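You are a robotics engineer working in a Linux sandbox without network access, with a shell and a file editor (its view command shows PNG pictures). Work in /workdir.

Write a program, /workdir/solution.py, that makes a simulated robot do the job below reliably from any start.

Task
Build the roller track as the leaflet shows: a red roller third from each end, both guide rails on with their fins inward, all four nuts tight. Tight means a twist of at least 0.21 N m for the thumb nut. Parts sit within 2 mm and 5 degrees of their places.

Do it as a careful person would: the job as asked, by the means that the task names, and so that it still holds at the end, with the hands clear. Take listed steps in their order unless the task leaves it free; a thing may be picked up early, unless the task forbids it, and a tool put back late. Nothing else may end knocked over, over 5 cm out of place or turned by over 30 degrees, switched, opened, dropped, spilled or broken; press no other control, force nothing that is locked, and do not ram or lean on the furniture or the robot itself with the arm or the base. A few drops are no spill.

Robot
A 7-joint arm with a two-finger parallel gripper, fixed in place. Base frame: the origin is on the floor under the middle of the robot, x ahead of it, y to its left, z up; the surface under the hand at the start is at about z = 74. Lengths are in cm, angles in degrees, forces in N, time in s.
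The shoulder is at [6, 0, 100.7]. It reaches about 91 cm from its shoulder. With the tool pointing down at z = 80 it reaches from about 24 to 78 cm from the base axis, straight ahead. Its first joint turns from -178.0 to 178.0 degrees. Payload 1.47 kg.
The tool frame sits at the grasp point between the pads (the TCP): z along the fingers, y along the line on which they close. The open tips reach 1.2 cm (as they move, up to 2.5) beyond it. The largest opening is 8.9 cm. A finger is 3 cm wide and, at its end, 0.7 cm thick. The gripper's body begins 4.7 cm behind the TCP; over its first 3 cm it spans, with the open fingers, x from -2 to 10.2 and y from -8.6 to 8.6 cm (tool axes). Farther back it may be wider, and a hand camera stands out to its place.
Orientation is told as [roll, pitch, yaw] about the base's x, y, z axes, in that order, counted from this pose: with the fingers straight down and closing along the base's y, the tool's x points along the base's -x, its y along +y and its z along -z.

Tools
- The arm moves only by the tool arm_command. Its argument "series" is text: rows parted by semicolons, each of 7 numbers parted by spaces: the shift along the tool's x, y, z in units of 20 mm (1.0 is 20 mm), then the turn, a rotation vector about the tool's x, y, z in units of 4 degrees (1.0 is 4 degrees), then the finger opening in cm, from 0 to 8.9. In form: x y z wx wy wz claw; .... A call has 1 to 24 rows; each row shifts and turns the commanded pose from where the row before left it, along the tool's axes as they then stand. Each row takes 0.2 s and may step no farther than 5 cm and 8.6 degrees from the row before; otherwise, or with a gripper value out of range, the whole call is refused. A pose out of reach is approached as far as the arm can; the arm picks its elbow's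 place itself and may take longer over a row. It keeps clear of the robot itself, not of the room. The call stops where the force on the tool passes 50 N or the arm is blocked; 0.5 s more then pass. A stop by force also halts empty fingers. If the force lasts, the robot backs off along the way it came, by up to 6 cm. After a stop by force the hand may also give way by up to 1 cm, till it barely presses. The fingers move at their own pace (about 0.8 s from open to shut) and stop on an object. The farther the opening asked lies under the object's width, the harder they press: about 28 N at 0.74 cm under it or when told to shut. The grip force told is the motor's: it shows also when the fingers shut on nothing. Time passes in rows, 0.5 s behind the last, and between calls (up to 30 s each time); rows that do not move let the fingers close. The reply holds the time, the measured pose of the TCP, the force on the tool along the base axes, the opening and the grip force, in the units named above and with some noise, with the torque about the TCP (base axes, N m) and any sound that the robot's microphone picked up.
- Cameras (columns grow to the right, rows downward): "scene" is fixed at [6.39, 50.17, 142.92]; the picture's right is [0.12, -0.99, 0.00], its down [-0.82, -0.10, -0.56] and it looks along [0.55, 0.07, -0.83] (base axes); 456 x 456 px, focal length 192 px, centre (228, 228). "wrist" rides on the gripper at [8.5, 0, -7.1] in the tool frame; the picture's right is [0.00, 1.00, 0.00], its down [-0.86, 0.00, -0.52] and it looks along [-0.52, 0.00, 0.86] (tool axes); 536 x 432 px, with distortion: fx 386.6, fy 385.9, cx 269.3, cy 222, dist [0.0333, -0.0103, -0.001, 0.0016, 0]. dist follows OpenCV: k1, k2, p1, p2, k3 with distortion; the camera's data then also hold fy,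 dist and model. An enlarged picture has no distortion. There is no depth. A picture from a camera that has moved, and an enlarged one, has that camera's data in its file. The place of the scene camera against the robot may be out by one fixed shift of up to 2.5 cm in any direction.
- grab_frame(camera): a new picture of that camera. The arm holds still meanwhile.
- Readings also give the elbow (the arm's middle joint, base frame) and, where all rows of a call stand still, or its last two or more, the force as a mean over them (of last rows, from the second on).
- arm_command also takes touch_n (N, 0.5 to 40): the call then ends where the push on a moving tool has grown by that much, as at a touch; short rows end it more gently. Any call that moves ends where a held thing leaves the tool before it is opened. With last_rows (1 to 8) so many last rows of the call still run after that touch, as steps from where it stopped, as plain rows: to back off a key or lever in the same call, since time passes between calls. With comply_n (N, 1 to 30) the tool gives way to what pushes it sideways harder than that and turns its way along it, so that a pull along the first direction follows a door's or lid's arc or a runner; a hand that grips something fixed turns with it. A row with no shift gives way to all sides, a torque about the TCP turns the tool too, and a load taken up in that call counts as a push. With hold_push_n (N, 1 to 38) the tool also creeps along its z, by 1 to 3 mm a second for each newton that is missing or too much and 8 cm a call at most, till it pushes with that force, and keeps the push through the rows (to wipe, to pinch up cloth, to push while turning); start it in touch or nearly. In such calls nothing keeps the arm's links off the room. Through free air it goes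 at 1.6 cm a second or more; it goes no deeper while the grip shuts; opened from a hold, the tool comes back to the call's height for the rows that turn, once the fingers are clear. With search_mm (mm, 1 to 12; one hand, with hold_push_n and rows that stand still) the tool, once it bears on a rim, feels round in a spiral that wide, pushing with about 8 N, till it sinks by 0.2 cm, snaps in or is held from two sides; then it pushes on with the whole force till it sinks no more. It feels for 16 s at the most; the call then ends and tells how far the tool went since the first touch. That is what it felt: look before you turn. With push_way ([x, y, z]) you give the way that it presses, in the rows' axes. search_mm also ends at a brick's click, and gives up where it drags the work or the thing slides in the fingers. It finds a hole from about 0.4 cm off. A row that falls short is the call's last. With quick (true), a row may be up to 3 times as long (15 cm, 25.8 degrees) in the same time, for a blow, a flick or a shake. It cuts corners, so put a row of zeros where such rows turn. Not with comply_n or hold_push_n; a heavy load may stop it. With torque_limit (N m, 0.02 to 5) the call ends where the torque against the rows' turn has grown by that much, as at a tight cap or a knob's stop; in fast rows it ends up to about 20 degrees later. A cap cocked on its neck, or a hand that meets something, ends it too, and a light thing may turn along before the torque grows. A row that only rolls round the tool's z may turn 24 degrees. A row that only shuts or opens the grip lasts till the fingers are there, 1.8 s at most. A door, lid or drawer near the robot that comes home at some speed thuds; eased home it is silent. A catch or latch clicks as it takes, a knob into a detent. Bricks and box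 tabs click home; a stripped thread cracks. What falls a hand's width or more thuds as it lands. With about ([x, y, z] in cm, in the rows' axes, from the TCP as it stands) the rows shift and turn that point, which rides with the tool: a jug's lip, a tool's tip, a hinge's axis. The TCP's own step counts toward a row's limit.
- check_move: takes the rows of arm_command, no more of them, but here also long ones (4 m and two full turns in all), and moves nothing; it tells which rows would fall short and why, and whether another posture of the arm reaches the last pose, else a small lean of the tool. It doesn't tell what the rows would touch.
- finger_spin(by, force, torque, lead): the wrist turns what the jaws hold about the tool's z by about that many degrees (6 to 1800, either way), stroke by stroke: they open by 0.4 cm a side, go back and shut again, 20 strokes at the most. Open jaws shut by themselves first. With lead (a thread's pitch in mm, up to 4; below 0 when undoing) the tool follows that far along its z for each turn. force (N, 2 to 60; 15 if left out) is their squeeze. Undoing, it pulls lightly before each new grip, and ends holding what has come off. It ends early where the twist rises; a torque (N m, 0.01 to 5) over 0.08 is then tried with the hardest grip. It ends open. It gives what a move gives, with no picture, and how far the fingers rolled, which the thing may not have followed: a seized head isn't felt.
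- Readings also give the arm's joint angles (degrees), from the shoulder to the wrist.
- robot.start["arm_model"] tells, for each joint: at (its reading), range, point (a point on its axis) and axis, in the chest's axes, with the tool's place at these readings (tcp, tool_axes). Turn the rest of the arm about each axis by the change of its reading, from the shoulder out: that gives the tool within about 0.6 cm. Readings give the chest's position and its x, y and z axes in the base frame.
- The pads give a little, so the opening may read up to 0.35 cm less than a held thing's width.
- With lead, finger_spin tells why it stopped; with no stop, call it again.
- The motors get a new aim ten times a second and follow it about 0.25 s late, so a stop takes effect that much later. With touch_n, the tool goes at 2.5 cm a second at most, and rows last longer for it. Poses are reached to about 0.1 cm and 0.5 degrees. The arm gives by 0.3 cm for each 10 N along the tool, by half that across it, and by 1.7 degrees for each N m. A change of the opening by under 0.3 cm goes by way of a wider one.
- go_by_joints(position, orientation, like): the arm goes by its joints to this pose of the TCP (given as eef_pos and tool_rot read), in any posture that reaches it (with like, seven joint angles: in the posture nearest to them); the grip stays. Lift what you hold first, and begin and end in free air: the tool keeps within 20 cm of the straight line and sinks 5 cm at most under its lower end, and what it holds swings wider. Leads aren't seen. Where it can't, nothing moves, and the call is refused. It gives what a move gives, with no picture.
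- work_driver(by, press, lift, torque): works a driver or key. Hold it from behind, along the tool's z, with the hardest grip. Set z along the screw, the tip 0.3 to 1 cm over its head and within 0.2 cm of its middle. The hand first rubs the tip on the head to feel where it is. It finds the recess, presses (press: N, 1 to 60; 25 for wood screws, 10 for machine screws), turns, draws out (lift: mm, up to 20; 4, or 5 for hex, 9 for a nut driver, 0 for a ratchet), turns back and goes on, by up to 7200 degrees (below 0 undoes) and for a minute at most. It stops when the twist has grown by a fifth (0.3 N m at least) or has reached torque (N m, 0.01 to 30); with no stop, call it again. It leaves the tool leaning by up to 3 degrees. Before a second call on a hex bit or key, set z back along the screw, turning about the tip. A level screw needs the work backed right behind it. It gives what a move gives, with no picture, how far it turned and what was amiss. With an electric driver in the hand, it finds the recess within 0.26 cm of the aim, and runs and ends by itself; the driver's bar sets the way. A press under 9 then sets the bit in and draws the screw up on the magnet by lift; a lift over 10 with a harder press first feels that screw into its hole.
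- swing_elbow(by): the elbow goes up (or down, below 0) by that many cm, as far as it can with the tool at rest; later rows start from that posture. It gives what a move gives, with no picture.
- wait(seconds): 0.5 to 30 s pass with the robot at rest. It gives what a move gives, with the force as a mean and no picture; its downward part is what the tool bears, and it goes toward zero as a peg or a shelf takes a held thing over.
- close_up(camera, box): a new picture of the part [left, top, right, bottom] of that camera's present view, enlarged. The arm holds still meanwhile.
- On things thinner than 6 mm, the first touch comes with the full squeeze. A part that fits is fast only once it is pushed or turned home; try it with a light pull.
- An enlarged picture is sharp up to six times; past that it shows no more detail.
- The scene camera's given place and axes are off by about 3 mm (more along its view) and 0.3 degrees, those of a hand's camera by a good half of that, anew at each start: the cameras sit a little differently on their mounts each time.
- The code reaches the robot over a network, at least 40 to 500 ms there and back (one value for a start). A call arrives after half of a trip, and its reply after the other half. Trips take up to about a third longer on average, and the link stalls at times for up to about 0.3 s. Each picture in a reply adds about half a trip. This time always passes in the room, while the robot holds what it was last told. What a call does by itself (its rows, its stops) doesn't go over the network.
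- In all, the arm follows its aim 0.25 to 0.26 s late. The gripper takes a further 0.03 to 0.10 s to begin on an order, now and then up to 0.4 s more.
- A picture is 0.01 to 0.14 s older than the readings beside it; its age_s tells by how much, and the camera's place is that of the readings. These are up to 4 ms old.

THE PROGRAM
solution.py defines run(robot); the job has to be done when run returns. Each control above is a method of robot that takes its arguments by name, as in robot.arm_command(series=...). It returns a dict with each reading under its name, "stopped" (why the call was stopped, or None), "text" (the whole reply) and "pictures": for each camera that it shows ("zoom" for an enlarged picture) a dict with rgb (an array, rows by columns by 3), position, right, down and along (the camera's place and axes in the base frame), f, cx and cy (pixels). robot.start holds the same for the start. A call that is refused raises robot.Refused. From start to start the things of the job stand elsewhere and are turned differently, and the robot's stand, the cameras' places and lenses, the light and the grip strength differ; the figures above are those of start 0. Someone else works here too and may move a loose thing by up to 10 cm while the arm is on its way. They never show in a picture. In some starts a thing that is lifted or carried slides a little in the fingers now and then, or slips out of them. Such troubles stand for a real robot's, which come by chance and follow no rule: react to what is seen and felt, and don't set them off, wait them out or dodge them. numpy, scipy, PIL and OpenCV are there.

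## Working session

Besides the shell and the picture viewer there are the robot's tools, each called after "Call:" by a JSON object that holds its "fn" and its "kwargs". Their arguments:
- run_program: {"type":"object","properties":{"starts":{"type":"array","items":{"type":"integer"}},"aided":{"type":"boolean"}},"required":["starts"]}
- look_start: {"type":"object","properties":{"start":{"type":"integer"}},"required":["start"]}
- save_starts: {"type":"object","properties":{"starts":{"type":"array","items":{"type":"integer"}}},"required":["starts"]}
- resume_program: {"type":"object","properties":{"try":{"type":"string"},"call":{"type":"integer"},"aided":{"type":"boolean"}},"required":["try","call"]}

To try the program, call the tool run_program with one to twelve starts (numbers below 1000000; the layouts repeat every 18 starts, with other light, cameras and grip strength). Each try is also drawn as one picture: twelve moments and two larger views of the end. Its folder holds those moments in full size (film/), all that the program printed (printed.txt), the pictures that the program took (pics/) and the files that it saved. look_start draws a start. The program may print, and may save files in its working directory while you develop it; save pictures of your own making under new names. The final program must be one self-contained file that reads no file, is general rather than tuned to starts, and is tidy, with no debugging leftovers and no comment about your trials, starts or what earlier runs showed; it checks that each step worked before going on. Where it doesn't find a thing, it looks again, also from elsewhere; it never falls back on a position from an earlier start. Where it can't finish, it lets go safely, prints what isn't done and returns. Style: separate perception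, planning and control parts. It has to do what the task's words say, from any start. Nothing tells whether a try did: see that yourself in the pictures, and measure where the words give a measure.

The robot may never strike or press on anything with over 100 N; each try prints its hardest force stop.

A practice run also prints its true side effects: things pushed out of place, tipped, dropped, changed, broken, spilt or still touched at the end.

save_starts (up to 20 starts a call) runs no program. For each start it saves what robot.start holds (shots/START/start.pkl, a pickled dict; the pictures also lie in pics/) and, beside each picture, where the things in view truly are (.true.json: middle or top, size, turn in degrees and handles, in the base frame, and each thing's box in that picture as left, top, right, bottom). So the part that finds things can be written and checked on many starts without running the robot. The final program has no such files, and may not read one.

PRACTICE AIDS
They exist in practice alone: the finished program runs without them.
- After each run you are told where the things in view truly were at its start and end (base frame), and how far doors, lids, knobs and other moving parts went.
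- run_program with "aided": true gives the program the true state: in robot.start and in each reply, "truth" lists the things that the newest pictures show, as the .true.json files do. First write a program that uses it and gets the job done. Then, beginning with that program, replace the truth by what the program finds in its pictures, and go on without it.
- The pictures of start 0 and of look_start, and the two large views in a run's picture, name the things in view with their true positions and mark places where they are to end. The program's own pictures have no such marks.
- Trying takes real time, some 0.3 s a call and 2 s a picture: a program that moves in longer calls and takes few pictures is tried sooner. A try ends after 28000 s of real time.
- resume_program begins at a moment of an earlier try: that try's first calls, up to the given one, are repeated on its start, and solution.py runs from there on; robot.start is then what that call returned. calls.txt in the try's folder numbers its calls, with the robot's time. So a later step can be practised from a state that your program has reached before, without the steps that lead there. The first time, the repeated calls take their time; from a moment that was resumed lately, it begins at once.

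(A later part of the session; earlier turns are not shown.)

```bash
cd /workdir/dev; cat src/p1_base.py src/p2_percep.py
```

```text
"""Builds the roller track: red rollers, black rollers, guide rails, thumb nuts.

Lengths are in cm, angles in degrees, forces in N.  A pose is a 4 x 4 matrix.
Every part has its own axes: x along its length, z up.
"""
from collections import namedtuple
from functools import lru_cache
from itertools import chain, permutations, product

import cv2
import numpy as np
from scipy import fft
from scipy.spatial.transform import Rotation

# =============================================================================
# Dimensions
# =============================================================================

BENCH_Z = 74.0                     # first guess; measured along with the frame

# Frame: origin on the bench under its middle.
FRAME_HALF_LENGTH = 15.8
FRAME_TOP = 3.6
FRAME_FLOOR = 0.4
COMB_INNER, COMB_OUTER = 5.8, 6.5
WALL_INNER, WALL_OUTER = 6.75, 8.0
SLOT_PITCH = 2.6
SLOT_X = (np.arange(10) - 4.5) * SLOT_PITCH
SLOT_HALF_MOUTH = 0.64
RED_SLOTS = (2, 7)
SEAT_Z = 2.8                       # axis of a roller that lies in its slots
STUD_X, STUD_Y, STUD_TOP = 14.5, 7.3, 5.0

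# Roller: origin in its middle.
ROLLER_RADIUS = 0.7
ROLLER_HALF_BODY = 5.65
ROLLER_HALF_LENGTH = 6.45
ROLLER_CHAMFER = 0.15
PIN_RADIUS = 0.3
REST_Z = 1.6                       # axis of a roller that lies in a rest

# Rail: origin on the underside, midway between the holes; the fin is at +y.
RAIL_HALF_LENGTH = 15.8
RAIL_BACK, RAIL_FRONT = -0.9, 1.5
RAIL_THICKNESS = 0.45
RAIL_HOLE_RADIUS = 0.36
FIN_Y, FIN_THICKNESS = 1.1, 0.7
FIN_FACES = (FIN_Y - FIN_THICKNESS / 2, FIN_Y + FIN_THICKNESS / 2)
FIN_TOP = 2.3
FIN_HALF_FOOT, FIN_HALF_TOP = 11.45, 9.9

# Thumb nut: a knurled head on a collar; origin in the middle of the collar's underside.
NUT_RADIUS = 1.4
NUT_HEIGHT = 1.4
NUT_HOLE_RADIUS = 0.34
COLLAR_RADIUS, COLLAR_HEIGHT = 0.8, 0.52
NUT_HEAD = np.array([0, 0, (COLLAR_HEIGHT + NUT_HEIGHT) / 2])
THREAD_PITCH_MM = 1.0
ON_STUD = 0.66                     # how high above its place a nut is with the stud's tip in its hole

# Leaflet: a leaning board; origin in the middle of its foot, y towards its back.
LEAFLET_HALF_WIDTH, LEAFLET_HEIGHT, LEAFLET_LEAN = 21.0, 30.0, 27.0

# Hand.
OPEN = 8.9
FINGER_HALF_WIDTH = 1.5
FINGER_THICKNESS = 0.7
TIP = 2.5                          # how far nearly shut fingers reach past the TCP
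HAND_DOWN = np.diag([-1.0, 1.0, -1.0])


# =============================================================================
# Geometry
# =============================================================================

def pose(position=(0, 0, 0), rotation=np.eye(3)):
    matrix = np.eye(4)
    matrix[:3, :3], matrix[:3, 3] = rotation, position
    return matrix


def turn(axis, degrees):
    return Rotation.from_euler(axis, degrees, degrees=True).as_matrix()


def flat_pose(x, y, z, yaw):
    return pose((x, y, z), turn("z", yaw))


def small_pose(vector):
    """The pose of a shift (three numbers) and a rotation vector (three more)."""
    return pose(vector[:3], Rotation.from_rotvec(vector[3:], degrees=True).as_matrix())


def shifted(matrix, shift):
    """The pose moved along the base's axes."""
    return pose(shift) @ matrix


def raised(matrix, height):
    return shifted(matrix, (0, 0, height))


def swung(matrix, degrees):
    """The pose turned round the upright through its origin."""
    return pose(matrix[:3, 3], turn("z", degrees) @ matrix[:3, :3])


def apply(matrix, points):
    return np.asarray(points, float) @ matrix[:3, :3].T + matrix[:3, 3]


def inverse(matrix):
    return pose(-matrix[:3, :3].T @ matrix[:3, 3], matrix[:3, :3].T)


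def rotation_vector(rotation):
    return Rotation.from_matrix(rotation).as_rotvec(degrees=True)


def between(a, b, share):
    """The pose that lies that share of the way from a to b."""
    spin = share * rotation_vector(a[:3, :3].T @ b[:3, :3])
    return shifted(a @ small_pose(np.r_[0, 0, 0, spin]), share * (b[:3, 3] - a[:3, 3]))


def heading(vector):
    return np.degrees(np.arctan2(vector[1], vector[0]))


def wrap(degrees, period=360.0):
    return (degrees + period / 2) % period - period / 2


def spacing(a, b):
    """The level distance between two poses."""
    return np.linalg.norm(a[:2, 3] - b[:2, 3])


def box(xs, ys, zs):
    return np.array([(x, y, z) for x in xs for y in ys for z in zs], float)


def ring(radius, count=48):
    angles = np.arange(count) * 2 * np.pi / count
    return radius * np.c_[np.cos(angles), np.sin(angles)]


def turned(profile, axis):
    """Points on a solid of revolution, given (place along the axis, radius) pairs."""
    return np.vstack([np.insert(ring(radius, 32), axis, place, axis=1) for place, radius in profile])


def tilt(matrix):
    """How far the pose's z axis is from upright."""
    return np.degrees(np.arccos(np.clip(matrix[2, 2], -1, 1)))


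class Block:
    """A placed box, grown all round by `rounding`."""

    def __init__(self, placement, xs, ys, zs, rounding=0.0):
        self.low, self.high = np.sort([xs, ys, zs], axis=1).T
        self.local, self.rounding = inverse(placement), rounding
        self.heights = apply(placement, box(xs, ys, zs))[:, 2]

    def distance(self, points):
        local = apply(self.local, points)
        beyond = np.maximum(self.low - local, local - self.high)
        return np.linalg.norm(np.maximum(beyond, 0), axis=-1) + np.minimum(beyond.max(axis=-1), 0) - self.rounding

    def top_near(self, points, margin):
        """The block's top for points that lie within the margin of it as seen from above, and 0 for the rest."""
        levels = np.linspace(self.heights.min(), self.heights.max(), 3)
        near = np.min([self.distance(points * (1, 1, 0) + (0, 0, z)) for z in levels], axis=0) < margin
        return near * (self.heights.max() + self.rounding)

    def hides(self, points, eye):
        local = apply(self.local, points)
        way = apply(self.local, eye) - local + 1e-9
        first, last = (self.low - local) / way, (self.high - local) / way
        return np.minimum(first, last).max(axis=-1).clip(0.005) < np.maximum(first, last).min(axis=-1).clip(None, 1)


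PADS = pose((0, 0, TIP - 0.6))      # where the fingers bear on what they hold, in the tool's axes


def tip_reach(gap):
    """How far the fingertips reach past the TCP at this opening."""
    return np.interp(gap, [0, 3.6, 5.0, 7.0, OPEN], [TIP, TIP - 0.03, 2.3, 1.85, 1.23])


def finger_solids(gap):
    """Convex pieces that enclose both fingers, in the tool's axes."""
    tip, solids = tip_reach(gap), []
    for side in (-1, 1):
        face = side * gap / 2
        solids += [box((-FINGER_HALF_WIDTH, FINGER_HALF_WIDTH), (face, face + side * FINGER_THICKNESS), (tip, tip - 3.9)),
                   box((-0.9, 0.9), (face + side * 0.3, face + side * 1.4), (tip - 1.3, tip - 4.5)),
                   box((-1.2, 1.2), (face + side * 0.3, face + side * 2.0), (tip - 3.4, tip - 5.5))]
    return solids


# =============================================================================
# Perception
# =============================================================================

def camera_pose(picture):
    left, _, right = np.linalg.svd(np.array([picture["right"], picture["down"], picture["along"]], float).T)
    return pose(picture["position"], left @ right)


class View:
    """A picture of the hand camera, with the camera's pose and the hand's state."""

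    def __init__(self, picture, camera, tool, gap):
        self.rgb = picture["rgb"].astype(np.float32)
        self.height, self.width = self.rgb.shape[:2]
        self.focal = np.array([picture["f"], picture.get("fy", picture["f"])], float)
        self.centre = np.array([picture["cx"], picture["cy"]], float)
        self.distortion = np.array(picture.get("dist", np.zeros(5)), float)
        self.camera, self.tool = camera, tool
        self.screens = []
        self.fingers = self.mask([apply(tool, solid) for solid in finger_solids(gap)], 4)
        self.light = np.percentile(self.rgb[self.fingers == 0, 1], 70)

    def mask(self, solids, margin):
        """The pixels that these convex solids cover, and a margin round them."""
        mask = np.zeros((self.height, self.width), np.uint8)
        for solid in solids:
            cv2.fillConvexPoly(mask, cv2.convexHull(np.int32(np.round(self.project(solid)))), 1)
        return cv2.dilate(mask, np.ones((2 * margin + 1, 2 * margin + 1), np.uint8))

    def project(self, points, camera=None):
        local = apply(inverse(self.camera if camera is None else camera), points)
        depth = np.maximum(local[..., 2], 0.5)
        x, y = local[..., 0] / depth, local[..., 1] / depth
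        k1, k2, p1, p2, k3 = self.distortion
        r2 = np.minimum(x * x + y * y, 2.0)
        gain = 1 + r2 * (k1 + r2 * (k2 + r2 * k3))
        bent = np.stack([x * gain + 2 * p1 * x * y + p2 * (r2 + 2 * x * x),
                         y * gain + 2 * p2 * x * y + p1 * (r2 + 2 * y * y)], axis=-1)
        return bent * self.focal + self.centre

    def sample(self, image, pixels):
        """The image's values at a two-dimensional array of pixel positions."""
        return cv2.remap(image, np.float32(pixels), None, cv2.INTER_LINEAR, borderValue=0)

    def sees(self, pixels):
        pixels = np.asarray(pixels)
        u, v = np.round(pixels[..., 0]).astype(int), np.round(pixels[..., 1]).astype(int)
        inside = (u >= 1) & (u < self.width - 1) & (v >= 1) & (v < self.height - 1)
        return inside & (self.fingers[np.where(inside, v, 0), np.where(inside, u, 0)] == 0)

    def shows(self, points):
        """Which points are in the picture, with neither a finger nor one of the screens in front."""
        shown = self.sees(self.project(points))
        for screen in self.screens:
            shown &= ~screen.hides(points, self.camera[:3, 3])
        return shown

    def values(self, image, points):
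        return self.sample(image, self.project(points)[None])[0]

    def eye(self, placement):
        """Where the camera is, in the axes of a placed model."""
        return apply(inverse(placement), self.camera[:3, 3])

    def brightness(self):
        return np.log(self.rgb.mean(axis=2) + 12)

    def darkness(self):
        return self.rgb[..., 1] / -self.light

    def redness(self):
        """High on red things, also where they lie in a shadow."""
        return (0.5 * self.rgb[..., 0] - 1.5 * self.rgb[..., 1]) / self.light

    def colour(self, points):
        """Whether what is shown at these points is "red", "black" or neither."""
        points = points[self.shows(points)]
        if not len(points):
            return None
        red, green, _ = self.values(self.rgb, points).T
        if np.median((red + 12) / (green + 12)) > 1.5:
            return "red"
        return "black" if np.percentile(green, 75) < 0.6 * self.light else None

    def yellowness(self):
        return (self.rgb[..., :2].min(axis=2) - self.rgb[..., 2]) / (self.rgb.max(axis=2) + 40)

    def whiteness(self):
        """High on what is paler than the bench, and level on all else."""
        palest = np.log(self.rgb.min(axis=2) + 12)
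        return np.maximum(palest, np.percentile(palest[self.fingers == 0], 40))


class Plan:
    """A level grid in the base frame, on which views are redrawn as seen from above."""

    def __init__(self, low, high, z, cell):
        self.low, self.z, self.cell = np.array(low, float), z, cell
        xs, ys = (np.arange(a, b, cell) for a, b in zip(low, high))
        self.points = np.stack([*np.meshgrid(xs, ys), np.full((len(ys), len(xs)), z)], axis=-1)

    @classmethod
    def under(cls, views, z, cell, limit=60.0):
        """The grid that covers what these views show at height z."""
        corners = []
        for view in views:
            pixels = np.array([(u, v) for u in (0, view.width) for v in (0, view.height)])
            rays = np.c_[(pixels - view.centre) / view.focal, np.ones(4)] @ view.camera[:3, :3].T
            run = (view.camera[2, 3] - z) / np.maximum(-rays[:, 2:], 0.05) * rays[:, :2]
            corners += list(view.camera[:2, 3] + np.clip(run, -limit, limit))
        return cls(np.min(corners, axis=0), np.max(corners, axis=0), z, cell)

    def redraw(self, view, image):
        """The image on the grid, and where the view shows the grid."""
        pixels = view.project(self.points)
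        return view.sample(image, pixels), view.sees(pixels)

    def place(self, column, row):
        return self.low + self.cell * np.array([column, row])


# ---- Fitting models to edges -------------------------------------------------

Edges = namedtuple("Edges", "points tangents inward")
Edges.__doc__ = "Points on a model's edges, the edges' directions, and directions towards their marked side."


class Fit(namedtuple("Fit", "values found support")):
    """Fitted values, how many edge points were found, and their share of those expected."""

    def merit(self):
        return self.support * np.sqrt(self.found)


def polygon_edges(polygons, step=0.25):
    """Edge points round level polygons whose corners run anticlockwise."""
    points, tangents = [], []
    for polygon in polygons:
        for a, b in zip(polygon, np.roll(polygon, -1, axis=0)):
            length = np.linalg.norm(b - a)
            count = max(1, round(length / step))
            shares = (np.arange(count) + 1) / (count + 1)
            points += list(a + shares[:, None] * (b - a))
            tangents += [(b - a) / length] * count
    tangents = np.array(tangents)
    return Edges(np.array(points), tangents, np.cross((0, 0, 1), tangents))


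def rectangle(x0, x1, y0, y1, z):
    (x0, x1), (y0, y1) = sorted((x0, x1)), sorted((y0, y1))
    return np.array([(x0, y0, z), (x1, y0, z), (x1, y1, z), (x0, y1, z)], float)


def find_edges(view, image, edges, placement, camera, reach, least, alike=None):
    """Searches across the projected edges for steps at which the image rises towards the marked side.

    Returns the points found, their pixels, the edges' normals there, their weights, and how many could be expected:
    those in view, but for some that border on another thing like it, as alike(points, values beside them) tells.
    """
    pixels, ahead, aside = (view.project(apply(placement, edges.points + 0.01 * way), camera)
                            for way in (0, edges.tangents, edges.inward))
    along = (ahead - pixels) / np.maximum(np.linalg.norm(ahead - pixels, axis=1, keepdims=True), 1e-9)
    normals = along[:, ::-1] * (-1, 1)
    normals *= np.sign(np.sum(normals * (aside - pixels), axis=1, keepdims=True))
    shown = view.shows(apply(placement, edges.points)) & view.sees(pixels + 3 * normals) & view.sees(pixels - 3 * normals)
    points, pixels, along, normals = edges.points[shown], pixels[shown], along[shown], normals[shown]
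    if not len(points):
        return points, pixels, normals, np.zeros(0), 0
    offsets = np.arange(-reach - 3, reach + 3.01, 0.5)
    line = pixels[:, None] + offsets[None, :, None] * normals[:, None]
    profile = np.mean([view.sample(image, line + k * along[:, None]) for k in (-1, 0, 1)], axis=0)
    taps = np.arange(-3, 3.01, 0.5)
    kernel = taps * np.exp(-taps ** 2 / 1.6)
    rise = cv2.filter2D(profile, -1, np.float32(2 * kernel / np.abs(kernel).sum())[None])
    peaks = (rise >= np.roll(rise, 1, axis=1)) & (rise > np.roll(rise, -1, axis=1))
    usable = peaks & (np.abs(offsets) <= reach) & view.sees(line - 2 * normals[:, None]) \
        & view.sees(line + 2 * normals[:, None])
    merit = np.where(usable, rise * np.exp(-(offsets / reach) ** 2), 0)
    rows, best = np.arange(len(points)), np.clip(merit.argmax(axis=1), 1, len(offsets) - 2)
    before, top, after = (rise[rows, best + k] for k in (-1, 0, 1))
    offset = offsets[best] + 0.25 * (before - after) / np.minimum(before - 2 * top + after, -1e-9)
    found = (merit.max(axis=1) > 0) & (top > least)
    weights = np.sqrt(np.minimum(top[found] / (4 * least), 1))
    expected = len(points)
    if alike is not None:
        beside = view.sample(image, pixels[:, None] - [[2], [5], [9]] * normals[:, None])
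        expected = max(np.sum(found | ~alike(points, beside)), 0.62 * expected)
    return points[found], (pixels + offset[:, None] * normals)[found], normals[found], weights, expected


def fit_edges(views, images, model, locate, spread, reaches, least, slack=1.2, alike=None):
    """Fits a model to the edges in several views.

    model(view, placement) gives the model's Edges, and locate(values, view) its placement and the camera's pose.
    The values start at zero and are expected within `spread`; `reaches` are the search widths in pixels, by round.
    An edge must rise by `least`, and counts as found within `slack` pixels.
    """
    spread = np.array(spread, float)
    values = np.zeros(len(spread))
    for reach in np.maximum(reaches, slack + 0.3):
        matches = []
        for view, image in zip(views, images):
            placement, camera = locate(values, view)
            matches.append(find_edges(view, image, model(view, placement), placement, camera, reach, least, alike))

        def misses(trial):
            result = []
            for view, (points, pixels, normals, weights, _) in zip(views, matches):
                placement, camera = locate(trial, view)
                result.append(weights * np.sum((view.project(apply(placement, points), camera) - pixels) * normals, 1))
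            return np.concatenate(result)

        scale = max(slack / 2.4, reach / 5)
        for _ in range(6):
            miss = misses(values)
            slopes = np.array([(misses(values + 1e-3 * unit) - miss) / 1e-3 for unit in np.eye(len(values))]).T
            trust = 1 / (1 + (miss / scale) ** 2) / scale ** 2
            values = values - np.linalg.solve(slopes.T @ (trust[:, None] * slopes) + np.diag(spread ** -2.0),
                                              slopes.T @ (trust * miss) + values / spread ** 2)
    found = np.sum(np.abs(misses(values)) < slack)
    return Fit(values, found, found / max(sum(match[4] for match in matches), 20))


# ---- The frame ---------------------------------------------------------------

def frame_tops():
    """The walls' and the teeth's top faces."""
    ends = np.r_[-FRAME_HALF_LENGTH, np.c_[SLOT_X - SLOT_HALF_MOUTH, SLOT_X + SLOT_HALF_MOUTH].ravel(),
                 FRAME_HALF_LENGTH].reshape(-1, 2)
    faces = []
    for side in (-1, 1):
        faces.append(rectangle(-FRAME_HALF_LENGTH, FRAME_HALF_LENGTH, side * WALL_INNER, side * WALL_OUTER, FRAME_TOP))
        faces += [rectangle(a, b, side * COMB_INNER, side * COMB_OUTER, FRAME_TOP) for a, b in ends]
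    return faces


FRAME_EDGES = polygon_edges(frame_tops())


def frame_candidates(views, count=4):
    """Poses at which the frame's outline best matches the edges seen at the height of its top."""
    plan = Plan.under(views, BENCH_Z + FRAME_TOP, 0.2)
    total, seen = 0, 0
    for view in views:
        image, shown = plan.redraw(view, view.brightness())
        shown = cv2.erode(np.uint8(shown), np.ones((5, 5), np.uint8))
        slope = cv2.Sobel(image, -1, 1, 0) + 1j * cv2.Sobel(image, -1, 0, 1)
        total, seen = total + shown * slope / (np.abs(slope) + 0.25), seen + shown
    field = fft.fft2(np.complex64(total / np.maximum(seen, 1)), [fft.next_fast_len(n + 90) for n in seen.shape])
    edges, matches = FRAME_EDGES, []
    weights = np.where(np.abs(edges.tangents[:, 1]) > 0.5, 3.0, 1.0)
    for yaw in np.arange(0, 180, 1.5):
        rotation = turn("z", yaw)
        cells = np.round(edges.points @ rotation.T / plan.cell).astype(int)
        inward = edges.inward @ rotation.T
        pattern = np.zeros(field.shape, np.complex64)
        np.add.at(pattern, (cells[:, 1], cells[:, 0]), weights * (inward[:, 0] + 1j * inward[:, 1]))
        score = fft.ifft2(field * np.conj(fft.fft2(pattern))).real
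        row, column = np.unravel_index(score.argmax(), score.shape)
        matches.append((score[row, column], flat_pose(*plan.place(column, row), BENCH_Z, yaw)))
    return [match[1] for match in sorted(matches, key=lambda match: -match[0])[:count]]


def fit_frame(views, frame, reaches, correction=np.eye(4), mount_spread=1e-4):
    """Refines the frame's pose and, with views from several sides, the correction of the camera's mount."""
    def locate(values, view):
        return frame @ flat_pose(*values[:4]), view.camera @ correction @ small_pose(values[4:])

    fit = fit_edges(views, [view.brightness() for view in views], lambda view, placement: FRAME_EDGES, locate,
                    [1, 1, 0.3, 3] + [mount_spread] * 6, reaches, 0.03)
    return locate(fit.values, views[0])[0], correction @ small_pose(fit.values[4:]), fit


def measure_frame(views, rough):
    """The frame's pose and the mount's correction that suit all the views best, with their fit.

    The frame has many parallel edges, which a near view can mistake, so the views are taken in from the farthest on.
    """
    views = sorted(views, key=lambda view: -np.linalg.norm(view.eye(rough)))

    def refine(shift):
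        frame, correction = rough, pose(shift)
        for count in range(1, len(views) + 1):
            frame, correction, _ = fit_frame(views[:count], frame, (6, 3, 1.5), correction, 0.25 if count > 1 else 1e-4)
        return fit_frame(views, frame, (2, 1.5), correction, 0.25)

    return max(map(refine, [(0, 0, 0), *box(*[(-0.3, 0.3)] * 3)]), key=lambda result: result[2].support)


def find_frame(view):
    """The frame's pose, with its y axis away from the robot, if the view shows enough of it."""
    frame, _, fit = max((fit_frame([view], guess, (4, 2, 1.5)) for guess in frame_candidates([view])),
                        key=lambda result: result[2].support)
    if fit.support < 0.8 or view.shows(apply(frame, FRAME_EDGES.points)).mean() < 0.4:
        return None
    return frame if frame[:2, 1] @ frame[:2, 3] > 0 else frame @ flat_pose(0, 0, 0, 180)
```

```bash
cd /workdir/dev; sed -n 1,330p src/p2b_parts.py
```

```text
# ---- The loose things --------------------------------------------------------

def outline(solids, covers, view, placement):
    """The edges of the outline that placed convex solids show to a camera above them, but for what `covers` hide."""
    def flatten(points):
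        rays = apply(placement, points) - view.camera[:3, 3]
        return np.float32(100 * rays[:, :2] / np.maximum(-rays[:, 2:], 0.5))

    step = 0.007 * max(view.camera[2, 3] - placement[2, 3], 8)
    hulls = [solid[cv2.convexHull(flatten(solid), returnPoints=False).ravel()] for solid in solids + covers]
    pieces = []
    for hull in hulls[:len(solids)]:
        sides = np.roll(hull, -1, axis=0) - hull
        lengths = np.linalg.norm(sides, axis=1)
        ends = np.cumsum(lengths)
        runs = np.arange(step / 2, ends[-1], step)
        index = np.searchsorted(ends, runs)
        tangents = sides[index] / lengths[index, None]
        points = hull[index] + tangents * (runs - ends[index] + lengths[index])[:, None]
        bare = np.ones(len(points), bool)
        for other in (flatten(other) for other in hulls if other is not hull):
            bare &= [cv2.pointPolygonTest(other, tuple(map(float, spot)), True) < 0.02 for spot in flatten(points)]
        pieces.append((points[bare], tangents[bare], hull.mean(axis=0) - points[bare]))
    return Edges(*map(np.vstack, zip(*pieces)))


class Kind:
    """What a kind of thing looks like.

    `image` is high on it, by `contrast` at least.  The search looks for a rectangle of `half_size` round `centre`,
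    with the thing's origin `rest_z` above the bench.  `solids` give its outline, and `ends` are the points that
    tell how far it is from a place.  The fingers close on it across `width`, round `core`, along the axes marked in
    `pinched`, even if they stop `shortfall` too high; `play` is how far it may then be off along and about the
    tool's axes.  It is carried with `headroom` under it, and let go with `leeway` on each side.  `upsets` are the
    ways it may lie after a fall.
    """
    covers = upsets = []
    flanks = (-1, 1)
    turns = slides = (0,)
    rest_z = 0.0
    core = (0, 0, 0)
    colour = body = alike = None

    def edges(self, view, placement):
        return outline(self.solids, self.covers, view, placement)

    def axes(self, placement):
        """The axes along and about which `spread` counts."""
        return placement

    def centred(self, point, rotation=np.eye(3)):
        """The pose that has the thing's centre at the point."""
        return pose(point - rotation @ self.centre, rotation)

    def underside(self, placement):
        return apply(placement, np.vstack(self.solids))[:, 2].min()

    def resting(self, spot, rotation):
        """The pose that has the thing's centre over the spot, and its underside level with it."""
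        placement = self.centred(spot, rotation)
        return raised(placement, spot[2] - self.underside(placement))

    def coloured(self, view, placement):
        return self.colour is None or view.colour(apply(placement, self.body)) == self.colour

    def genuine(self, view, placement):
        """Whether the details are right, where an outline has been found."""
        return True


class Roller(Kind):
    contrast = 0.14
    half_size, centre, rest_z, yaws = (ROLLER_HALF_BODY, ROLLER_RADIUS), (0, 0, 0), REST_Z, range(0, 180, 5)
    spread = (1, 1, 1.0, 0, 6, 5)
    ends = box((-ROLLER_HALF_BODY, ROLLER_HALF_BODY), (0,), (0,))
    width, pinched, play = 2 * ROLLER_RADIUS, (0, 1, 1), (0.5, 0.05, 0.3, 0, 4, 0.3)
    viewing_distance, shortfall, headroom, leeway = 26, 0.45, 1.3, 0.25
    covers = [turned([(end * ROLLER_HALF_BODY, PIN_RADIUS + 0.08), (end * ROLLER_HALF_LENGTH, PIN_RADIUS + 0.08)], 0)
              for end in (-1, 1)]
    body = box(np.linspace(-5, 5, 21), (-0.3, 0, 0.3), (0,))

    def __init__(self, colour):
        self.name, self.colour = f"{colour} roller", colour
        self.image = View.redness if colour == "red" else View.darkness
        radius = ROLLER_RADIUS - (0.022 if colour == "red" else 0.006)     # a glossy rim mirrors what lies round it
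        self.solids = [turned([(end * (ROLLER_HALF_BODY - inset), radius - ROLLER_CHAMFER + inset)
                               for end in (-1, 1) for inset in (0, ROLLER_CHAMFER)], 0)]

    def genuine(self, view, placement):
        """The body must end in paler pins."""
        image, steps = self.image(view), []
        for end in (-1, 1):
            body, pin = (apply(placement, box(end * np.array(xs), (-0.15, 0, 0.15), (z,)))
                         for xs, z in (((4.6, 5.0), 0.4), ((6.0, 6.15, 6.3), 0.25)))
            if view.shows(pin).all():
                steps.append(np.median(view.values(image, body)) - np.percentile(view.values(image, pin), 30))
        return bool(steps) and min(steps) > 0.06 and max(steps) > self.contrast

    def blocks(self, placement):
        return [Block(placement, (-5.75, 5.75), (0, 0), (0, 0), ROLLER_RADIUS)]


class Rail(Kind):
    name = "rail"
    image, contrast = staticmethod(View.yellowness), 0.16
    half_size, centre, yaws = (RAIL_HALF_LENGTH, 1.2), (0, 0.3, RAIL_THICKNESS), range(0, 360, 3)
    flanks = (-1,)
    turns, slides = (0, 180), (0, -1.3, 1.3)
    upsets = [turn("xyz", (roll, pitch, yaw)) for yaw in turns for roll, pitch in ((131.7, 0), (-90, 0), (0, 7), (0, -7))]
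    spread = (1, 1, 1.5, 3, 3, 3)
    ends = box((-STUD_X, STUD_X), (0, RAIL_FRONT), (0,))
    width, core, pinched, play = FIN_THICKNESS, (0, FIN_Y, 0), (0, 1, 0), (0.5, 0.05, 0.3, 0, 3, 0.1)
    viewing_distance, shortfall, headroom, leeway = 36, 0.5, 2.0, 0.4
    solids = [box((-RAIL_HALF_LENGTH, RAIL_HALF_LENGTH), (RAIL_BACK, RAIL_FRONT), (0, RAIL_THICKNESS)),
              np.vstack([box((-half, half), FIN_FACES, (z,))
                         for half, z in ((FIN_HALF_FOOT, RAIL_THICKNESS), (FIN_HALF_TOP, FIN_TOP))])]

    def edges(self, view, placement):
        pieces, outward = [super().edges(view, placement)], np.c_[ring(1, 24), np.zeros(24)]
        for x in (-STUD_X, STUD_X):
            rim, eye = (x, 0, 0) + RAIL_HOLE_RADIUS * outward, view.eye(placement) - (x, 0, 0)
            rim[:, 2] = np.where(eye[2] * (outward @ eye) > 0, RAIL_THICKNESS, 0)
            pieces.append((rim, np.cross((0, 0, 1), outward), outward))
        return Edges(*map(np.vstack, zip(*pieces)))

    def alike(self, points, beside):
        """Which edge points have the other rail beside them; the ends and the holes must show all the same."""
        return (beside.min(axis=1) > 2 * self.contrast) & (np.abs(points[:, 0]) < STUD_X - 0.5)

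    def blocks(self, placement):
        return [Block(placement, (-RAIL_HALF_LENGTH, RAIL_HALF_LENGTH), (RAIL_BACK, RAIL_FRONT), (0, RAIL_THICKNESS)),
                Block(placement, (-FIN_HALF_FOOT, FIN_HALF_FOOT), FIN_FACES, (0, FIN_TOP))]


class FallenRail(Rail):
    """A rail that is held by its plate, as its fin cannot be reached."""
    width, core, pinched = RAIL_THICKNESS, (0, 0, RAIL_THICKNESS / 2), (0, 0, 1)
    leeway = 0.3


class Nut(Kind):
    name = "nut"
    image, contrast = staticmethod(View.darkness), 0.14
    half_size, centre, yaws = (NUT_RADIUS, NUT_RADIUS), NUT_HEAD, (0,)
    spread = (1, 1, 1.0, 15, 15, 15)
    ends = box((0,), (0,), (0, NUT_HEIGHT))
    width, core, pinched, play = 2 * NUT_RADIUS, NUT_HEAD, (1, 1, 0), (0.5, 0.06, 0, 0, 0, 0)
    viewing_distance, shortfall, headroom, leeway = 24, 0.25, 0.9, 0.4
    solids = [turned([(COLLAR_HEIGHT, NUT_RADIUS - 0.05), (NUT_HEIGHT - 0.1, NUT_RADIUS - 0.03),
                      (NUT_HEIGHT, NUT_RADIUS - 0.1)], 2),
              turned([(0, COLLAR_RADIUS), (COLLAR_HEIGHT, COLLAR_RADIUS)], 2)]
    colour, body = "black", turned([(NUT_HEAD[2], 0.85)], 2)
    upsets = [turn("z", yaw) @ turn("y", 90) for yaw in range(0, 360, 45)]

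    def axes(self, placement):
        return pose(apply(placement, NUT_HEAD))

    def face(self, view, placement):
        """The height of the face that looks at the camera, or None if the nut is seen from its side."""
        eye = view.eye(placement)
        return None if abs(eye[2]) < 0.55 * np.linalg.norm(eye) else NUT_HEIGHT * (eye[2] > 0)

    def edges(self, view, placement):
        pieces, face = [super().edges(view, placement)], self.face(view, placement)
        if face is not None and np.linalg.norm(view.eye(placement)) < 20:
            outward = np.c_[ring(1, 24), np.zeros(24)]
            pieces.append(((0, 0, face) + NUT_HOLE_RADIUS * outward, np.cross((0, 0, 1), outward), -outward))
        return Edges(*map(np.vstack, zip(*pieces)))

    def hole(self, view, placement):
        """How much darker the picture is where the hole should be than round it."""
        face = self.face(view, placement)
        if face is None:
            return 0.0
        rim, middle = (view.values(view.brightness(), apply(placement, turned([(face, r) for r in radii], 2)))
                       for radii in ((0.5, 0.6), (0.1, 0.2, 0.27)))
        return rim.mean() - middle.mean()

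    def genuine(self, view, placement):
        """The nut must be in full view, and a face that is near enough to tell must have a hole in it."""
        face = self.face(view, placement)
        if not view.shows(apply(placement, self.body)).all():
            return False
        if face is None or np.linalg.norm(view.eye(placement)) > 32:
            return True
        rim, middle = (view.values(view.brightness(), apply(placement, turned([(face, r) for r in radii], 2)))
                       for radii in ((0.65,), (0.1, 0.25, 0.4)))
        return np.abs(middle - np.median(rim)).max() > 0.12

    def blocks(self, placement):
        return [Block(placement, (-0.6, 0.6), (-0.6, 0.6), (0.65, 0.65), 0.75)]


class Leaflet(Kind):
    name = "leaflet"
    image, contrast = staticmethod(View.whiteness), 0.06
    half_size, centre, yaws = (LEAFLET_HALF_WIDTH, 0.7), (0, 0.7, 0), range(0, 360, 3)
    flanks = (-1,)
    spread = (3, 1, 0, 2, 0, 3)
    leaning = pose(rotation=turn("x", -LEAFLET_LEAN))
    solids = [apply(leaning, box((-LEAFLET_HALF_WIDTH, LEAFLET_HALF_WIDTH), (0, 0.1), (0, LEAFLET_HEIGHT)))]

    def edges(self, view, placement):
        face = rectangle(-LEAFLET_HALF_WIDTH, LEAFLET_HALF_WIDTH, 0.2, LEAFLET_HEIGHT, 0)
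        return Edges(*(vectors @ turn("x", 90 - LEAFLET_LEAN).T for vectors in polygon_edges([face])))

    def blocks(self, placement):
        width = (-LEAFLET_HALF_WIDTH, LEAFLET_HALF_WIDTH)
        return [Block(placement @ self.leaning, width, (0, 1), (0, LEAFLET_HEIGHT)),
                Block(placement, width, (6, 20), (0, 11))]


RED_ROLLER, BLACK_ROLLER = Roller("red"), Roller("black")
RAIL, FALLEN_RAIL, NUT, LEAFLET = Rail(), FallenRail(), Nut(), Leaflet()
ROLLERS = (RED_ROLLER, BLACK_ROLLER)

Part = namedtuple("Part", "kind pose sureness")
Part.__doc__ = "A part where it was last seen, with the share of its outline that showed sharply."
Place = namedtuple("Place", "kind pose name")
Place.__doc__ = "Where a part is to go."


LEVEL = (1, 1, 0, 0, 0, 1)         # the freedom of a thing that stays level


def search(kind, view, bench):
    """Rough poses at which a patch of the kind's size stands out from what lies beside it."""
    plan = Plan.under([view], bench + kind.rest_z + kind.centre[2], 0.2)
    image, shown = plan.redraw(view, kind.image(view))
    image[~shown] = np.median(image[shown])
    length, width = kind.half_size
    ticks = np.arange(-int(length / plan.cell) - 8, int(length / plan.cell) + 9) * plan.cell
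    grid, scores = np.stack(np.meshgrid(ticks, ticks), axis=-1), []
    for yaw in kind.yaws:
        along, across = np.moveaxis(grid @ turn("z", yaw)[:2, :2], -1, 0)
        beyond = np.maximum(np.abs(along) - length, np.abs(across) - width)
        inner, flanks = beyond < -0.15, [(beyond > 0.1) & (beyond < 0.8) & (side * across > 0) for side in kind.flanks]
        scores.append(np.min([cv2.filter2D(image, -1, np.float32(inner / inner.sum() - flank / flank.sum()))
                              for flank in flanks], axis=0))
    scores, poses = np.array(scores) * shown, []
    while scores.max() > kind.contrast and len(poses) < 24:
        choice, row, column = np.unravel_index(scores.argmax(), scores.shape)
        poses.append(flat_pose(*plan.place(column, row), plan.z, kind.yaws[choice]))
        local = np.abs(apply(inverse(poses[-1]), plan.points))
        near = (local[..., 0] < 1.6 * length) & (local[..., 1] < width + 0.9)
        for index in np.flatnonzero(np.abs(wrap(np.subtract(kind.yaws, kind.yaws[choice]), 180)) < 200 / length):
            scores[index][near] = 0
    return poses


def fit_part(kind, views, guesses, spread=None, reaches=(12, 6, 3, 1.5), axes=None):
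    """Refines the best of several guesses at a pose, which may be off by `spread` along and about `axes` or its own."""
    images = [kind.image(view) for view in views]
    spread = np.maximum(kind.spread if spread is None else spread, 1e-4)
    slack = 1.0 + 0.04 * views[-1].focal[0] / np.linalg.norm(views[-1].eye(guesses[0])[1:])

    def refine(guess):
        pivot = kind.axes(guess) if axes is None else axes
        local = inverse(pivot) @ guess
        fit = fit_edges(views, images, kind.edges, lambda values, view: (pivot @ small_pose(values) @ local, view.camera),
                        spread, reaches, kind.contrast / 4, slack, kind.alike)
        return pivot @ small_pose(fit.values) @ local, fit

    return max(map(refine, guesses), key=lambda result: result[1].merit())


def refit(part, views, bench, guesses=()):
    """The part's pose by several views, and whether it lies plainly: level and upright, on the bench or in its rest.

    With more than two views, all the ways that it may lie are tried.
    """
    kind, guesses = part.kind, [part.pose, *guesses]
    if kind is NUT:
        return refit_nut(part, views, bench)
    placement, fit = fit_part(kind, views, guesses)
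    if kind is RAIL and len(views) > 2 and fit.support < 0.95:
        placement, fit = refit_rail(placement, views)
    level = kind.centred(np.r_[apply(placement, kind.centre)[:2], bench + kind.rest_z + kind.centre[2]],
                         turn("z", heading(placement[:3, 0])))
    REC.note('refit', placement[:3, 3], 'tilt', tilt(placement), 'dev', deviation(kind, level, placement), 'sup', fit.support)  #DEV
    if deviation(kind, level, placement) > 0.35 or fit.support < 0.7:
        return placement, False
    return fit_part(kind, views, [level], np.multiply(kind.spread, LEVEL), (6, 3, 1.5))[0], True


def refit_rail(placement, views):
    """Tries the rail rolled all the way round; as some outlines are much alike, upright poses are favoured."""
    middle, results = apply(placement, RAIL.centre), []
    for yaw, roll in product(RAIL.turns, range(0, 360, 30)):
        guess = RAIL.centred(middle, turn("xz", (roll, heading(placement[:3, 0]) + yaw)))
        results.append(fit_part(RAIL, views, [guess], (2, 2, 2, 10, 8, 3), (30, 15, 6, 3, 1.5)))
    REC.note('rolls', [(round(tilt(p)), round(f.support, 2), round(f.merit(), 1)) for p, f in sorted(results, key=lambda r: -r[1].merit())[:6]])  #DEV
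    return max(results, key=lambda result: result[1].merit() * (1.1 if tilt(result[0]) < 30 else 1))


def refit_nut(part, views, bench):
    """Tells which way up a nut lies by its outline, its hole and its height; a slant takes more than two views."""
    middle, flat = apply(part.pose, NUT_HEAD), [np.eye(3), turn("y", 180)]
    results = [fit_part(NUT, views, [NUT.centred(middle, rotation)], (1, 1, 1, 0, 0, 0)) for rotation in flat]
    if len(views) > 2:
        results += [fit_part(NUT, views, [NUT.centred(middle, rotation)]) for rotation in flat + NUT.upsets]

    def merit(result):
        placement, fit = result
        height = NUT.underside(placement) - bench
        return (fit.support + 0.15 * np.mean([NUT.hole(view, placement) for view in views[-3:]])
                + 0.04 * (abs(height) < 0.22) + 0.03 * (tilt(placement) % 180 < 0.1) - 0.3 * max(0, -0.15 - height))

    placement, fit = max(results, key=merit)
    REC.note('refit', placement[:3, 3], 'nut', [(round(tilt(p)), round(NUT.underside(p) - bench, 2), round(f.support, 2), round(merit((p, f)), 2)) for p, f in sorted(results, key=merit)[::-1][:4]])  #DEV
    steady = 90 * round(tilt(placement) / 90)
    if abs(tilt(placement) - steady) > 12:
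        return placement, False
    middle, rotation = apply(placement, NUT_HEAD), turn("z", heading(placement[:3, 2]) * (steady == 90)) @ turn("y", steady)
    on_bench = abs(NUT.underside(NUT.centred(middle, rotation)) - bench) < 0.25
    level = NUT.resting(np.r_[middle[:2], bench], rotation) if on_bench else NUT.centred(middle, rotation)
    placement = fit_part(NUT, views, [level], (1, 1, not on_bench, 0, 0, 8 * (steady == 90)), (6, 3, 1.5))[0]
    return placement, on_bench and steady == 0 and fit.support > 0.8


def still_there(part, view):
    return fit_part(part.kind, [view], [part.pose], np.multiply(part.kind.spread, 0.05), (3, 1.5))[1].support > 0.6


def squared_up(kind, held):
    """A part's pose in the tool's axes once the fingers have closed on it, given the one before."""
    way = held[1, :3] * kind.pinched
    way /= np.linalg.norm(way)
```

```bash
cd /workdir/dev; sed -n 331,608p src/p2b_parts.py
```

```text
    pivot = apply(inverse(held), PADS[:3, 3])
    pivot -= way * (way @ (pivot - kind.core))
    rotation = Rotation.from_rotvec(np.cross(held[:3, :3] @ way, (0, 1, 0))).as_matrix() @ held[:3, :3]
    return pose(PADS[:3, 3] - rotation @ pivot, rotation)


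def fit_held(kind, view, held):
    """Where the view shows a part in the tool's axes, given where it was; None if it is not there."""
    pads, reaches = view.tool @ PADS, (20, 10, 5, 2, 1.5)

    def guesses(pitches):
        return [pads @ pose((x, 0, 0), turn("y", pitch)) @ inverse(PADS) @ held
                for x, pitch in product((0, -0.7, 0.7), pitches)]

    placement, fit = fit_part(kind, [view], guesses([0]), np.multiply(kind.play, LEVEL), reaches, pads)
    REC.note('held', kind.name, (inverse(view.tool) @ placement)[:3, 3], 'was', held[:3, 3], 'sup', fit.support)  #DEV
    if kind is not NUT:
        slid, better = fit_part(kind, [view], guesses([0, -8, 8]), kind.play, reaches, pads)
        REC.note('   free', (inverse(view.tool) @ slid)[:3, 3], 'rot', rotation_vector((inverse(view.tool) @ slid)[:3, :3] @ held[:3, :3].T), 'sup', better.support, 'dev', deviation(kind, slid, placement))  #DEV
        if deviation(kind, slid, placement) > 0.45 or fit.support < better.support - 0.2:
            placement, fit = slid, better
    return squared_up(kind, inverse(view.tool) @ placement) if fit.support > 0.55 else None


def seen_in_place(place, views):
    """Whether the views show the right part at the place; they tell its height less well than the rest."""
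    kind = place.kind
    placement, fit = fit_part(kind, views, [place.pose], np.multiply(kind.spread, 0.2), (6, 3, 1.5))
    off = np.abs(apply(placement, kind.ends) - apply(place.pose, kind.ends)).max(axis=0)
    REC.note('check', place.name, len(views), 'sup', fit.support, 'off', off, kind.coloured(views[-1], placement))  #DEV
    return fit.support > 0.5 and np.all(off < (0.35, 0.35, 0.75)) and kind.coloured(views[-1], placement)


def share_shown(kind, view, placement):
    return view.shows(apply(placement, kind.edges(view, placement).points)).mean()


def sharpness(kind, view, placement):
    """The share of the outline in view that stands out strongly, as a shadow's does not."""
    points, *_, shown = find_edges(view, kind.image(view), kind.edges(view, placement), placement, view.camera, 2.5,
                                   0.7 * kind.contrast, kind.alike)
    return len(points) / max(shown, 1)


def deviation(kind, a, b):
    """How far apart two poses put a part, at the most; a roller may be either way round."""
    ends, others = apply(a, kind.ends), apply(b, kind.ends)
    ways = (others, others[::-1]) if kind in ROLLERS else (others,)
    return min(np.linalg.norm(ends - way, axis=1).max() for way in ways)


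def find_leaflet(views, frame):
    """The pose of the leaflet that stands behind the frame, if the first view shows its foot."""
    guesses = [rough @ pose(-np.array(LEAFLET.centre)) for rough in search(LEAFLET, views[0], frame[2, 3])
               if apply(inverse(frame), rough[:3, 3])[1] > WALL_OUTER + 4 and rough[:3, 1] @ frame[:3, 1] > 0.5]
    if not guesses:
        return None
    placement, fit = fit_part(LEAFLET, views, [guesses[0] @ pose((x, 0, 0)) for x in (-4, -2, 0, 2, 4)])
    return placement if fit.support > 0.4 else None


def free_bench(view, part, bench):
    """A function that tells how far points on the bench are from the nearest thing but this part and its shadow."""
    plan = Plan.under([view], bench, 0.15, limit=40)
    image, shown = plan.redraw(view, np.log(cv2.GaussianBlur(view.rgb, (0, 0), 1.0) + 12))
    own = plan.redraw(view, view.mask([apply(part.pose, solid) for solid in part.kind.solids], 3))[0]
    own = cv2.dilate(own, cv2.getStructuringElement(cv2.MORPH_ELLIPSE, (11, 11) if part.kind is NUT else (7, 7))) > 0
    slope = np.hypot(cv2.Sobel(image, -1, 1, 0), cv2.Sobel(image, -1, 0, 1)).max(axis=2) / (8 * plan.cell)
    room = cv2.distanceTransform(np.uint8(shown & (slope < 0.45) | own), cv2.DIST_L2, 5) * plan.cell

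    def distance(points):
        return cv2.remap(room, np.float32((points[None, :, :2] - plan.low) / plan.cell), None, cv2.INTER_LINEAR)[0]

    return distance


# ---- Rollers that have fallen onto the frame ---------------------------------

def resting_rollers(frame, seats, yaws):
    """The middles and directions with which a roller can lie on the frame, and on rollers seated at these x."""
    grid = box(np.arange(-65, 66) * SLOT_PITCH / 10, np.arange(-20, 21) * 0.4, np.radians(yaws))
    ways = np.c_[np.cos(grid[:, 2]), np.sin(grid[:, 2])]
    runs = np.array([0.8, 2, 3, 4, 4.8, 5.6, 6.0, 6.4], np.float32)
    radii = np.where(runs > ROLLER_HALF_BODY, PIN_RADIUS, ROLLER_RADIUS)
    in_slot = np.where(runs > ROLLER_HALF_BODY, SEAT_Z, FRAME_TOP + PIN_RADIUS)

    def axis_heights(end):
        x, y = grid[:, :1] + end * runs * ways[:, :1], np.abs(grid[:, 1:2] + end * runs * ways[:, 1:])
        slotted = (np.abs(wrap(x - SLOT_X[0], SLOT_PITCH)) < SLOT_HALF_MOUTH) & (np.abs(x) < SLOT_X[-1] + 1)
        heights = np.select([(np.abs(x) > FRAME_HALF_LENGTH) | (y > WALL_OUTER), y < COMB_INNER, slotted & (y < WALL_INNER)],
                            [radii, FRAME_FLOOR + radii, in_slot], FRAME_TOP + radii)
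        for seat in seats:
            rise = ((radii + ROLLER_RADIUS) ** 2 - (x - seat) ** 2) * (y < ROLLER_HALF_BODY)
            heights = np.maximum(heights, (rise > 0) * (SEAT_Z + np.sqrt(rise.clip(0))))
        return np.float32(heights)

    back, front = axis_heights(-1)[:, :, None], axis_heights(1)[:, None, :]
    slopes = (front - back) / (runs[:, None] + runs)
    levels = (back + slopes * runs[:, None]).reshape(len(grid), -1)
    directions = np.c_[ways, slopes.reshape(len(grid), -1)[np.arange(len(grid)), levels.argmax(axis=1)]]
    directions /= np.linalg.norm(directions, axis=1, keepdims=True)
    return apply(frame, np.c_[grid[:, :2], levels.max(axis=1)]), directions @ frame[:3, :3].T


def roller_pose(middle, direction):
    return pose(middle, turn("z", heading(direction)) @ turn("y", -np.degrees(np.arcsin(direction[2]))))


def along_rollers(view, image, middles, directions, spots):
    """The image at spots that are given by their distances along and across each roller; 0 where it is not seen."""
    across = np.cross(directions, view.camera[:3, 3] - middles)
    across /= np.linalg.norm(across, axis=1, keepdims=True)
    values = []
    for run, offset in spots:
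        pixels = np.round(view.project(middles + run * directions + offset * across)).astype(int)
        values.append(np.where(view.sees(pixels), image[pixels[:, 1] % view.height, pixels[:, 0] % view.width], np.nan))
    return np.array(values)


def outlined_roller(kind, views, frame, seats):
    """The pose of a roller on the frame whose outline all the views show, other than the seated ones."""
    middles, directions = resting_rollers(frame, seats, range(0, 180, 3))
    sides, ends = list(product(np.linspace(-5.2, 5.2, 6), (-1, 1))), list(product((-1, 1), (-0.3, 0.3)))
    inner = [(run, 0.53 * side) for run, side in sides] + [(5.2 * end, offset) for end, offset in ends]
    outer = [(run, 0.9 * side) for run, side in sides] + [(6.2 * end, offset) for end, offset in ends]
    scores = 0
    for view in views:
        image = cv2.GaussianBlur(kind.image(view), (0, 0), 0.8)
        steps = np.subtract(*(along_rollers(view, image, middles, directions, spots) for spots in (inner, outer)))
        scores += np.nansum(np.tanh(2 * steps / kind.contrast), axis=0)
    for _ in range(4):
        best = scores.argmax()
        guess = roller_pose(middles[best], directions[best])
        placement, fit = fit_part(kind, views, [guess], np.multiply(kind.spread, 0.4), (4, 2.5, 1.5))
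        REC.note('outlined', apply(inverse(frame), placement[:3, 3]), heading(placement[:3, 0]) - heading(frame[:3, 0]), tilt(placement), 'score', scores[best] / 16 / len(views), 'sup', fit.support, 'dev', deviation(kind, guess, placement), [kind.coloured(view, placement) for view in views])  #DEV
        if fit.support > 0.84 and deviation(kind, guess, placement) < 1 and kind.coloured(views[0], placement) \
                and all(deviation(kind, frame @ flat_pose(seat, 0, SEAT_Z, 90), placement) > 1.2 for seat in seats):
            return placement
        scores[np.linalg.norm(np.cross(middles - middles[best], directions[best]), axis=1) < 0.9] = 0
    return None


def covering_roller(views, frame, seats):
    """The pose of a black roller that lies on the seated ones, where it only shows by the pale teeth that it hides."""
    middles, directions = resting_rollers(frame, seats, [90])
    spots = list(product(np.linspace(-5.6, 5.6, 57), (-0.5, -0.25, 0, 0.25, 0.5)))
    scores = 0
    for view in views:
        tops = cv2.erode(view.mask([apply(frame, top) for top in frame_tops()], 0), np.ones((3, 3), np.uint8))
        green = view.rgb[..., 1]
        black = view.rgb.max(axis=2) < 0.5 * np.median(green[(tops > 0) & (view.fingers == 0)])
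        scores += np.nansum(along_rollers(view, np.where(black, 1.0 * tops, -0.5), middles, directions, spots), axis=0)
    best = scores.argmax()
    REC.note('covering', apply(inverse(frame), middles[best]), directions[best, 2], scores[best])  #DEV
    return roller_pose(middles[best], directions[best]) if scores[best] > 5 else None


def fallen_roller(kind, views, scene):
    """A roller that lies on the frame outside the filled places, if the views show one."""
    seats = [apply(inverse(scene.frame), place.pose[:3, 3])[0] for place in scene.filled if place.kind in ROLLERS]
    placement = outlined_roller(kind, views, scene.frame, seats)
    if placement is None and kind is BLACK_ROLLER:
        placement = covering_roller(views, scene.frame, seats)
    return None if placement is None else Part(kind, placement, 1.0)


# ---- What is known of the bench ----------------------------------------------

class Scene:
    """The frame, the leaflet, the loose parts where they were last seen, and the places that are filled."""

    def __init__(self, frame):
        self.frame, self.bench = frame, frame[2, 3]
        self.leaflet = None
        self.parts, self.filled = [], []

    def walls(self, top=FRAME_TOP):
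        return [Block(self.frame, (-FRAME_HALF_LENGTH, FRAME_HALF_LENGTH), (side * COMB_INNER, side * WALL_OUTER), (0, top))
                for side in (-1, 1)]

    def board(self):
        return [] if self.leaflet is None else LEAFLET.blocks(self.leaflet)

    def screens(self):
        return self.walls(FRAME_TOP - 0.2) + self.board()

    def obstacles(self, but=None):
        return self.board() + self.work(but)

    def work(self, but=None):
        blocks = self.walls()
        blocks += [Block(self.frame, (x, x), (y, y), (0, STUD_TOP - 0.3), 0.3)
                   for x in (-STUD_X, STUD_X) for y in (-STUD_Y, STUD_Y)]
        blocks.append(Block(self.frame, (-FRAME_HALF_LENGTH, FRAME_HALF_LENGTH), (-COMB_INNER, COMB_INNER), (0, FRAME_FLOOR)))
        for thing in self.parts + self.filled:
            if thing is not but:
                blocks += thing.kind.blocks(thing.pose)
        return blocks

    def over_frame(self, point):
        x, y, _ = np.abs(apply(inverse(self.frame), point))
        return x < FRAME_HALF_LENGTH and y < WALL_OUTER

    def loose(self, kind):
        return [part for part in self.parts if part.kind is kind]

    def forget(self, part):
        self.parts = [other for other in self.parts if other is not part]

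    def replace(self, part, placement):
        self.forget(part)
        self.parts.append(part._replace(pose=placement))
        return self.parts[-1]

    def has(self, place):
        return any(other is place for other in self.filled)

    def vacate(self, place):
        self.filled = [other for other in self.filled if other is not place]

    def update(self, view, kinds):
        """Takes in what the view shows of these kinds, and drops what it ought to show but does not."""
        self.parts = [part for part in self.parts if part.kind in kinds]
        for kind in kinds:
            for old in self.loose(kind):
                if share_shown(kind, view, old.pose) > 0.9:
                    self.forget(old)
            for new in self._sightings(kind, view):
                twins = [old for old in self.loose(kind) if self._coincide(old, new)]
                if all(old.sureness <= new.sureness + 0.1 for old in twins) \
                        and not any(self._in_line(place, new, view) for place in self.filled if place.kind is kind):
                    for old in twins:
                        self.forget(old)
                    self.parts.append(new)

    @staticmethod
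    def _coincide(a, b, shifts=((0, 0, 0),), margin=0.4):
        """Whether two parts lie the same way, with the middle of b, shifted by one of the shifts, in a."""
        middles = apply(b.pose, b.kind.centre) + shifts
        return abs(a.pose[:3, 0] @ b.pose[:3, 0]) > 0.97 * (a.kind is not NUT) \
            and min(block.distance(middles).min() for block in a.kind.blocks(a.pose)) < margin

    def _in_line(self, place, part, view):
        """Whether what was taken for a loose part is the one at the place, at a height that was misjudged."""
        ray = apply(part.pose, part.kind.centre) - view.camera[:3, 3]
        return self._coincide(place, part, np.outer(np.linspace(-4, 4, 81), ray / np.linalg.norm(ray)), 0.0)

    def _guesses(self, kind, view, rough, rotations):
        """Poses in line with a rough one, on the bench or in a rest, and on the frame where that is in line too."""
        eye, guesses = view.camera[:3, 3], []
        for rotation, floor in product(rotations, (self.bench, self.bench + FRAME_TOP)):
            rotation = rough[:3, :3] @ rotation
            height = apply(kind.resting(np.r_[0, 0, floor], rotation), kind.centre)[2]
            height = max(height, self.bench + kind.rest_z)
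            middle = eye + (rough[:3, 3] - eye) * (height - eye[2]) / (rough[2, 3] - eye[2])
            if floor == self.bench or self.over_frame(middle):
                guesses += [kind.centred(middle, rotation) @ pose((slide, 0, 0)) for slide in kind.slides]
        return [guess for guess in guesses if share_shown(kind, view, guess) > 0.3]

    def _sightings(self, kind, view):
        """The parts of a kind that the view shows: most lie level, but one that has fallen may lie anyhow."""
        for rough in search(kind, view, self.bench):
            guesses = self._guesses(kind, view, rough, [turn("z", yaw) for yaw in kind.turns])
            if not guesses:
                continue
            placement, fit = fit_part(kind, [view], guesses, np.multiply(kind.spread, LEVEL))
            if kind in ROLLERS and not kind.coloured(view, placement):
                continue
            if not (fit.support > 0.85 and kind.genuine(view, placement)):
                spread = np.multiply(kind.spread, (1, 1, 0.1 if kind is NUT else 1, 1, 1, 1))
                other, better = fit_part(kind, [view], guesses + self._guesses(kind, view, rough, kind.upsets), spread)
                needed = max(0.8, fit.support + 0.1) if kind is NUT else fit.support - 0.02
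                if better.support > needed and abs(other[2, 3] - self.bench - 3) < 4:
                    placement, fit = other, better
            shown, sharp = share_shown(kind, view, placement), sharpness(kind, view, placement)
            if fit.support > 0.7 and sharp > 0.6 and shown > (0.9 if kind is NUT and tilt(placement) > 20 else 0.4) \
                    and kind.coloured(view, placement) and kind.genuine(view, placement):
                yield Part(kind, placement, shown * sharp)
```

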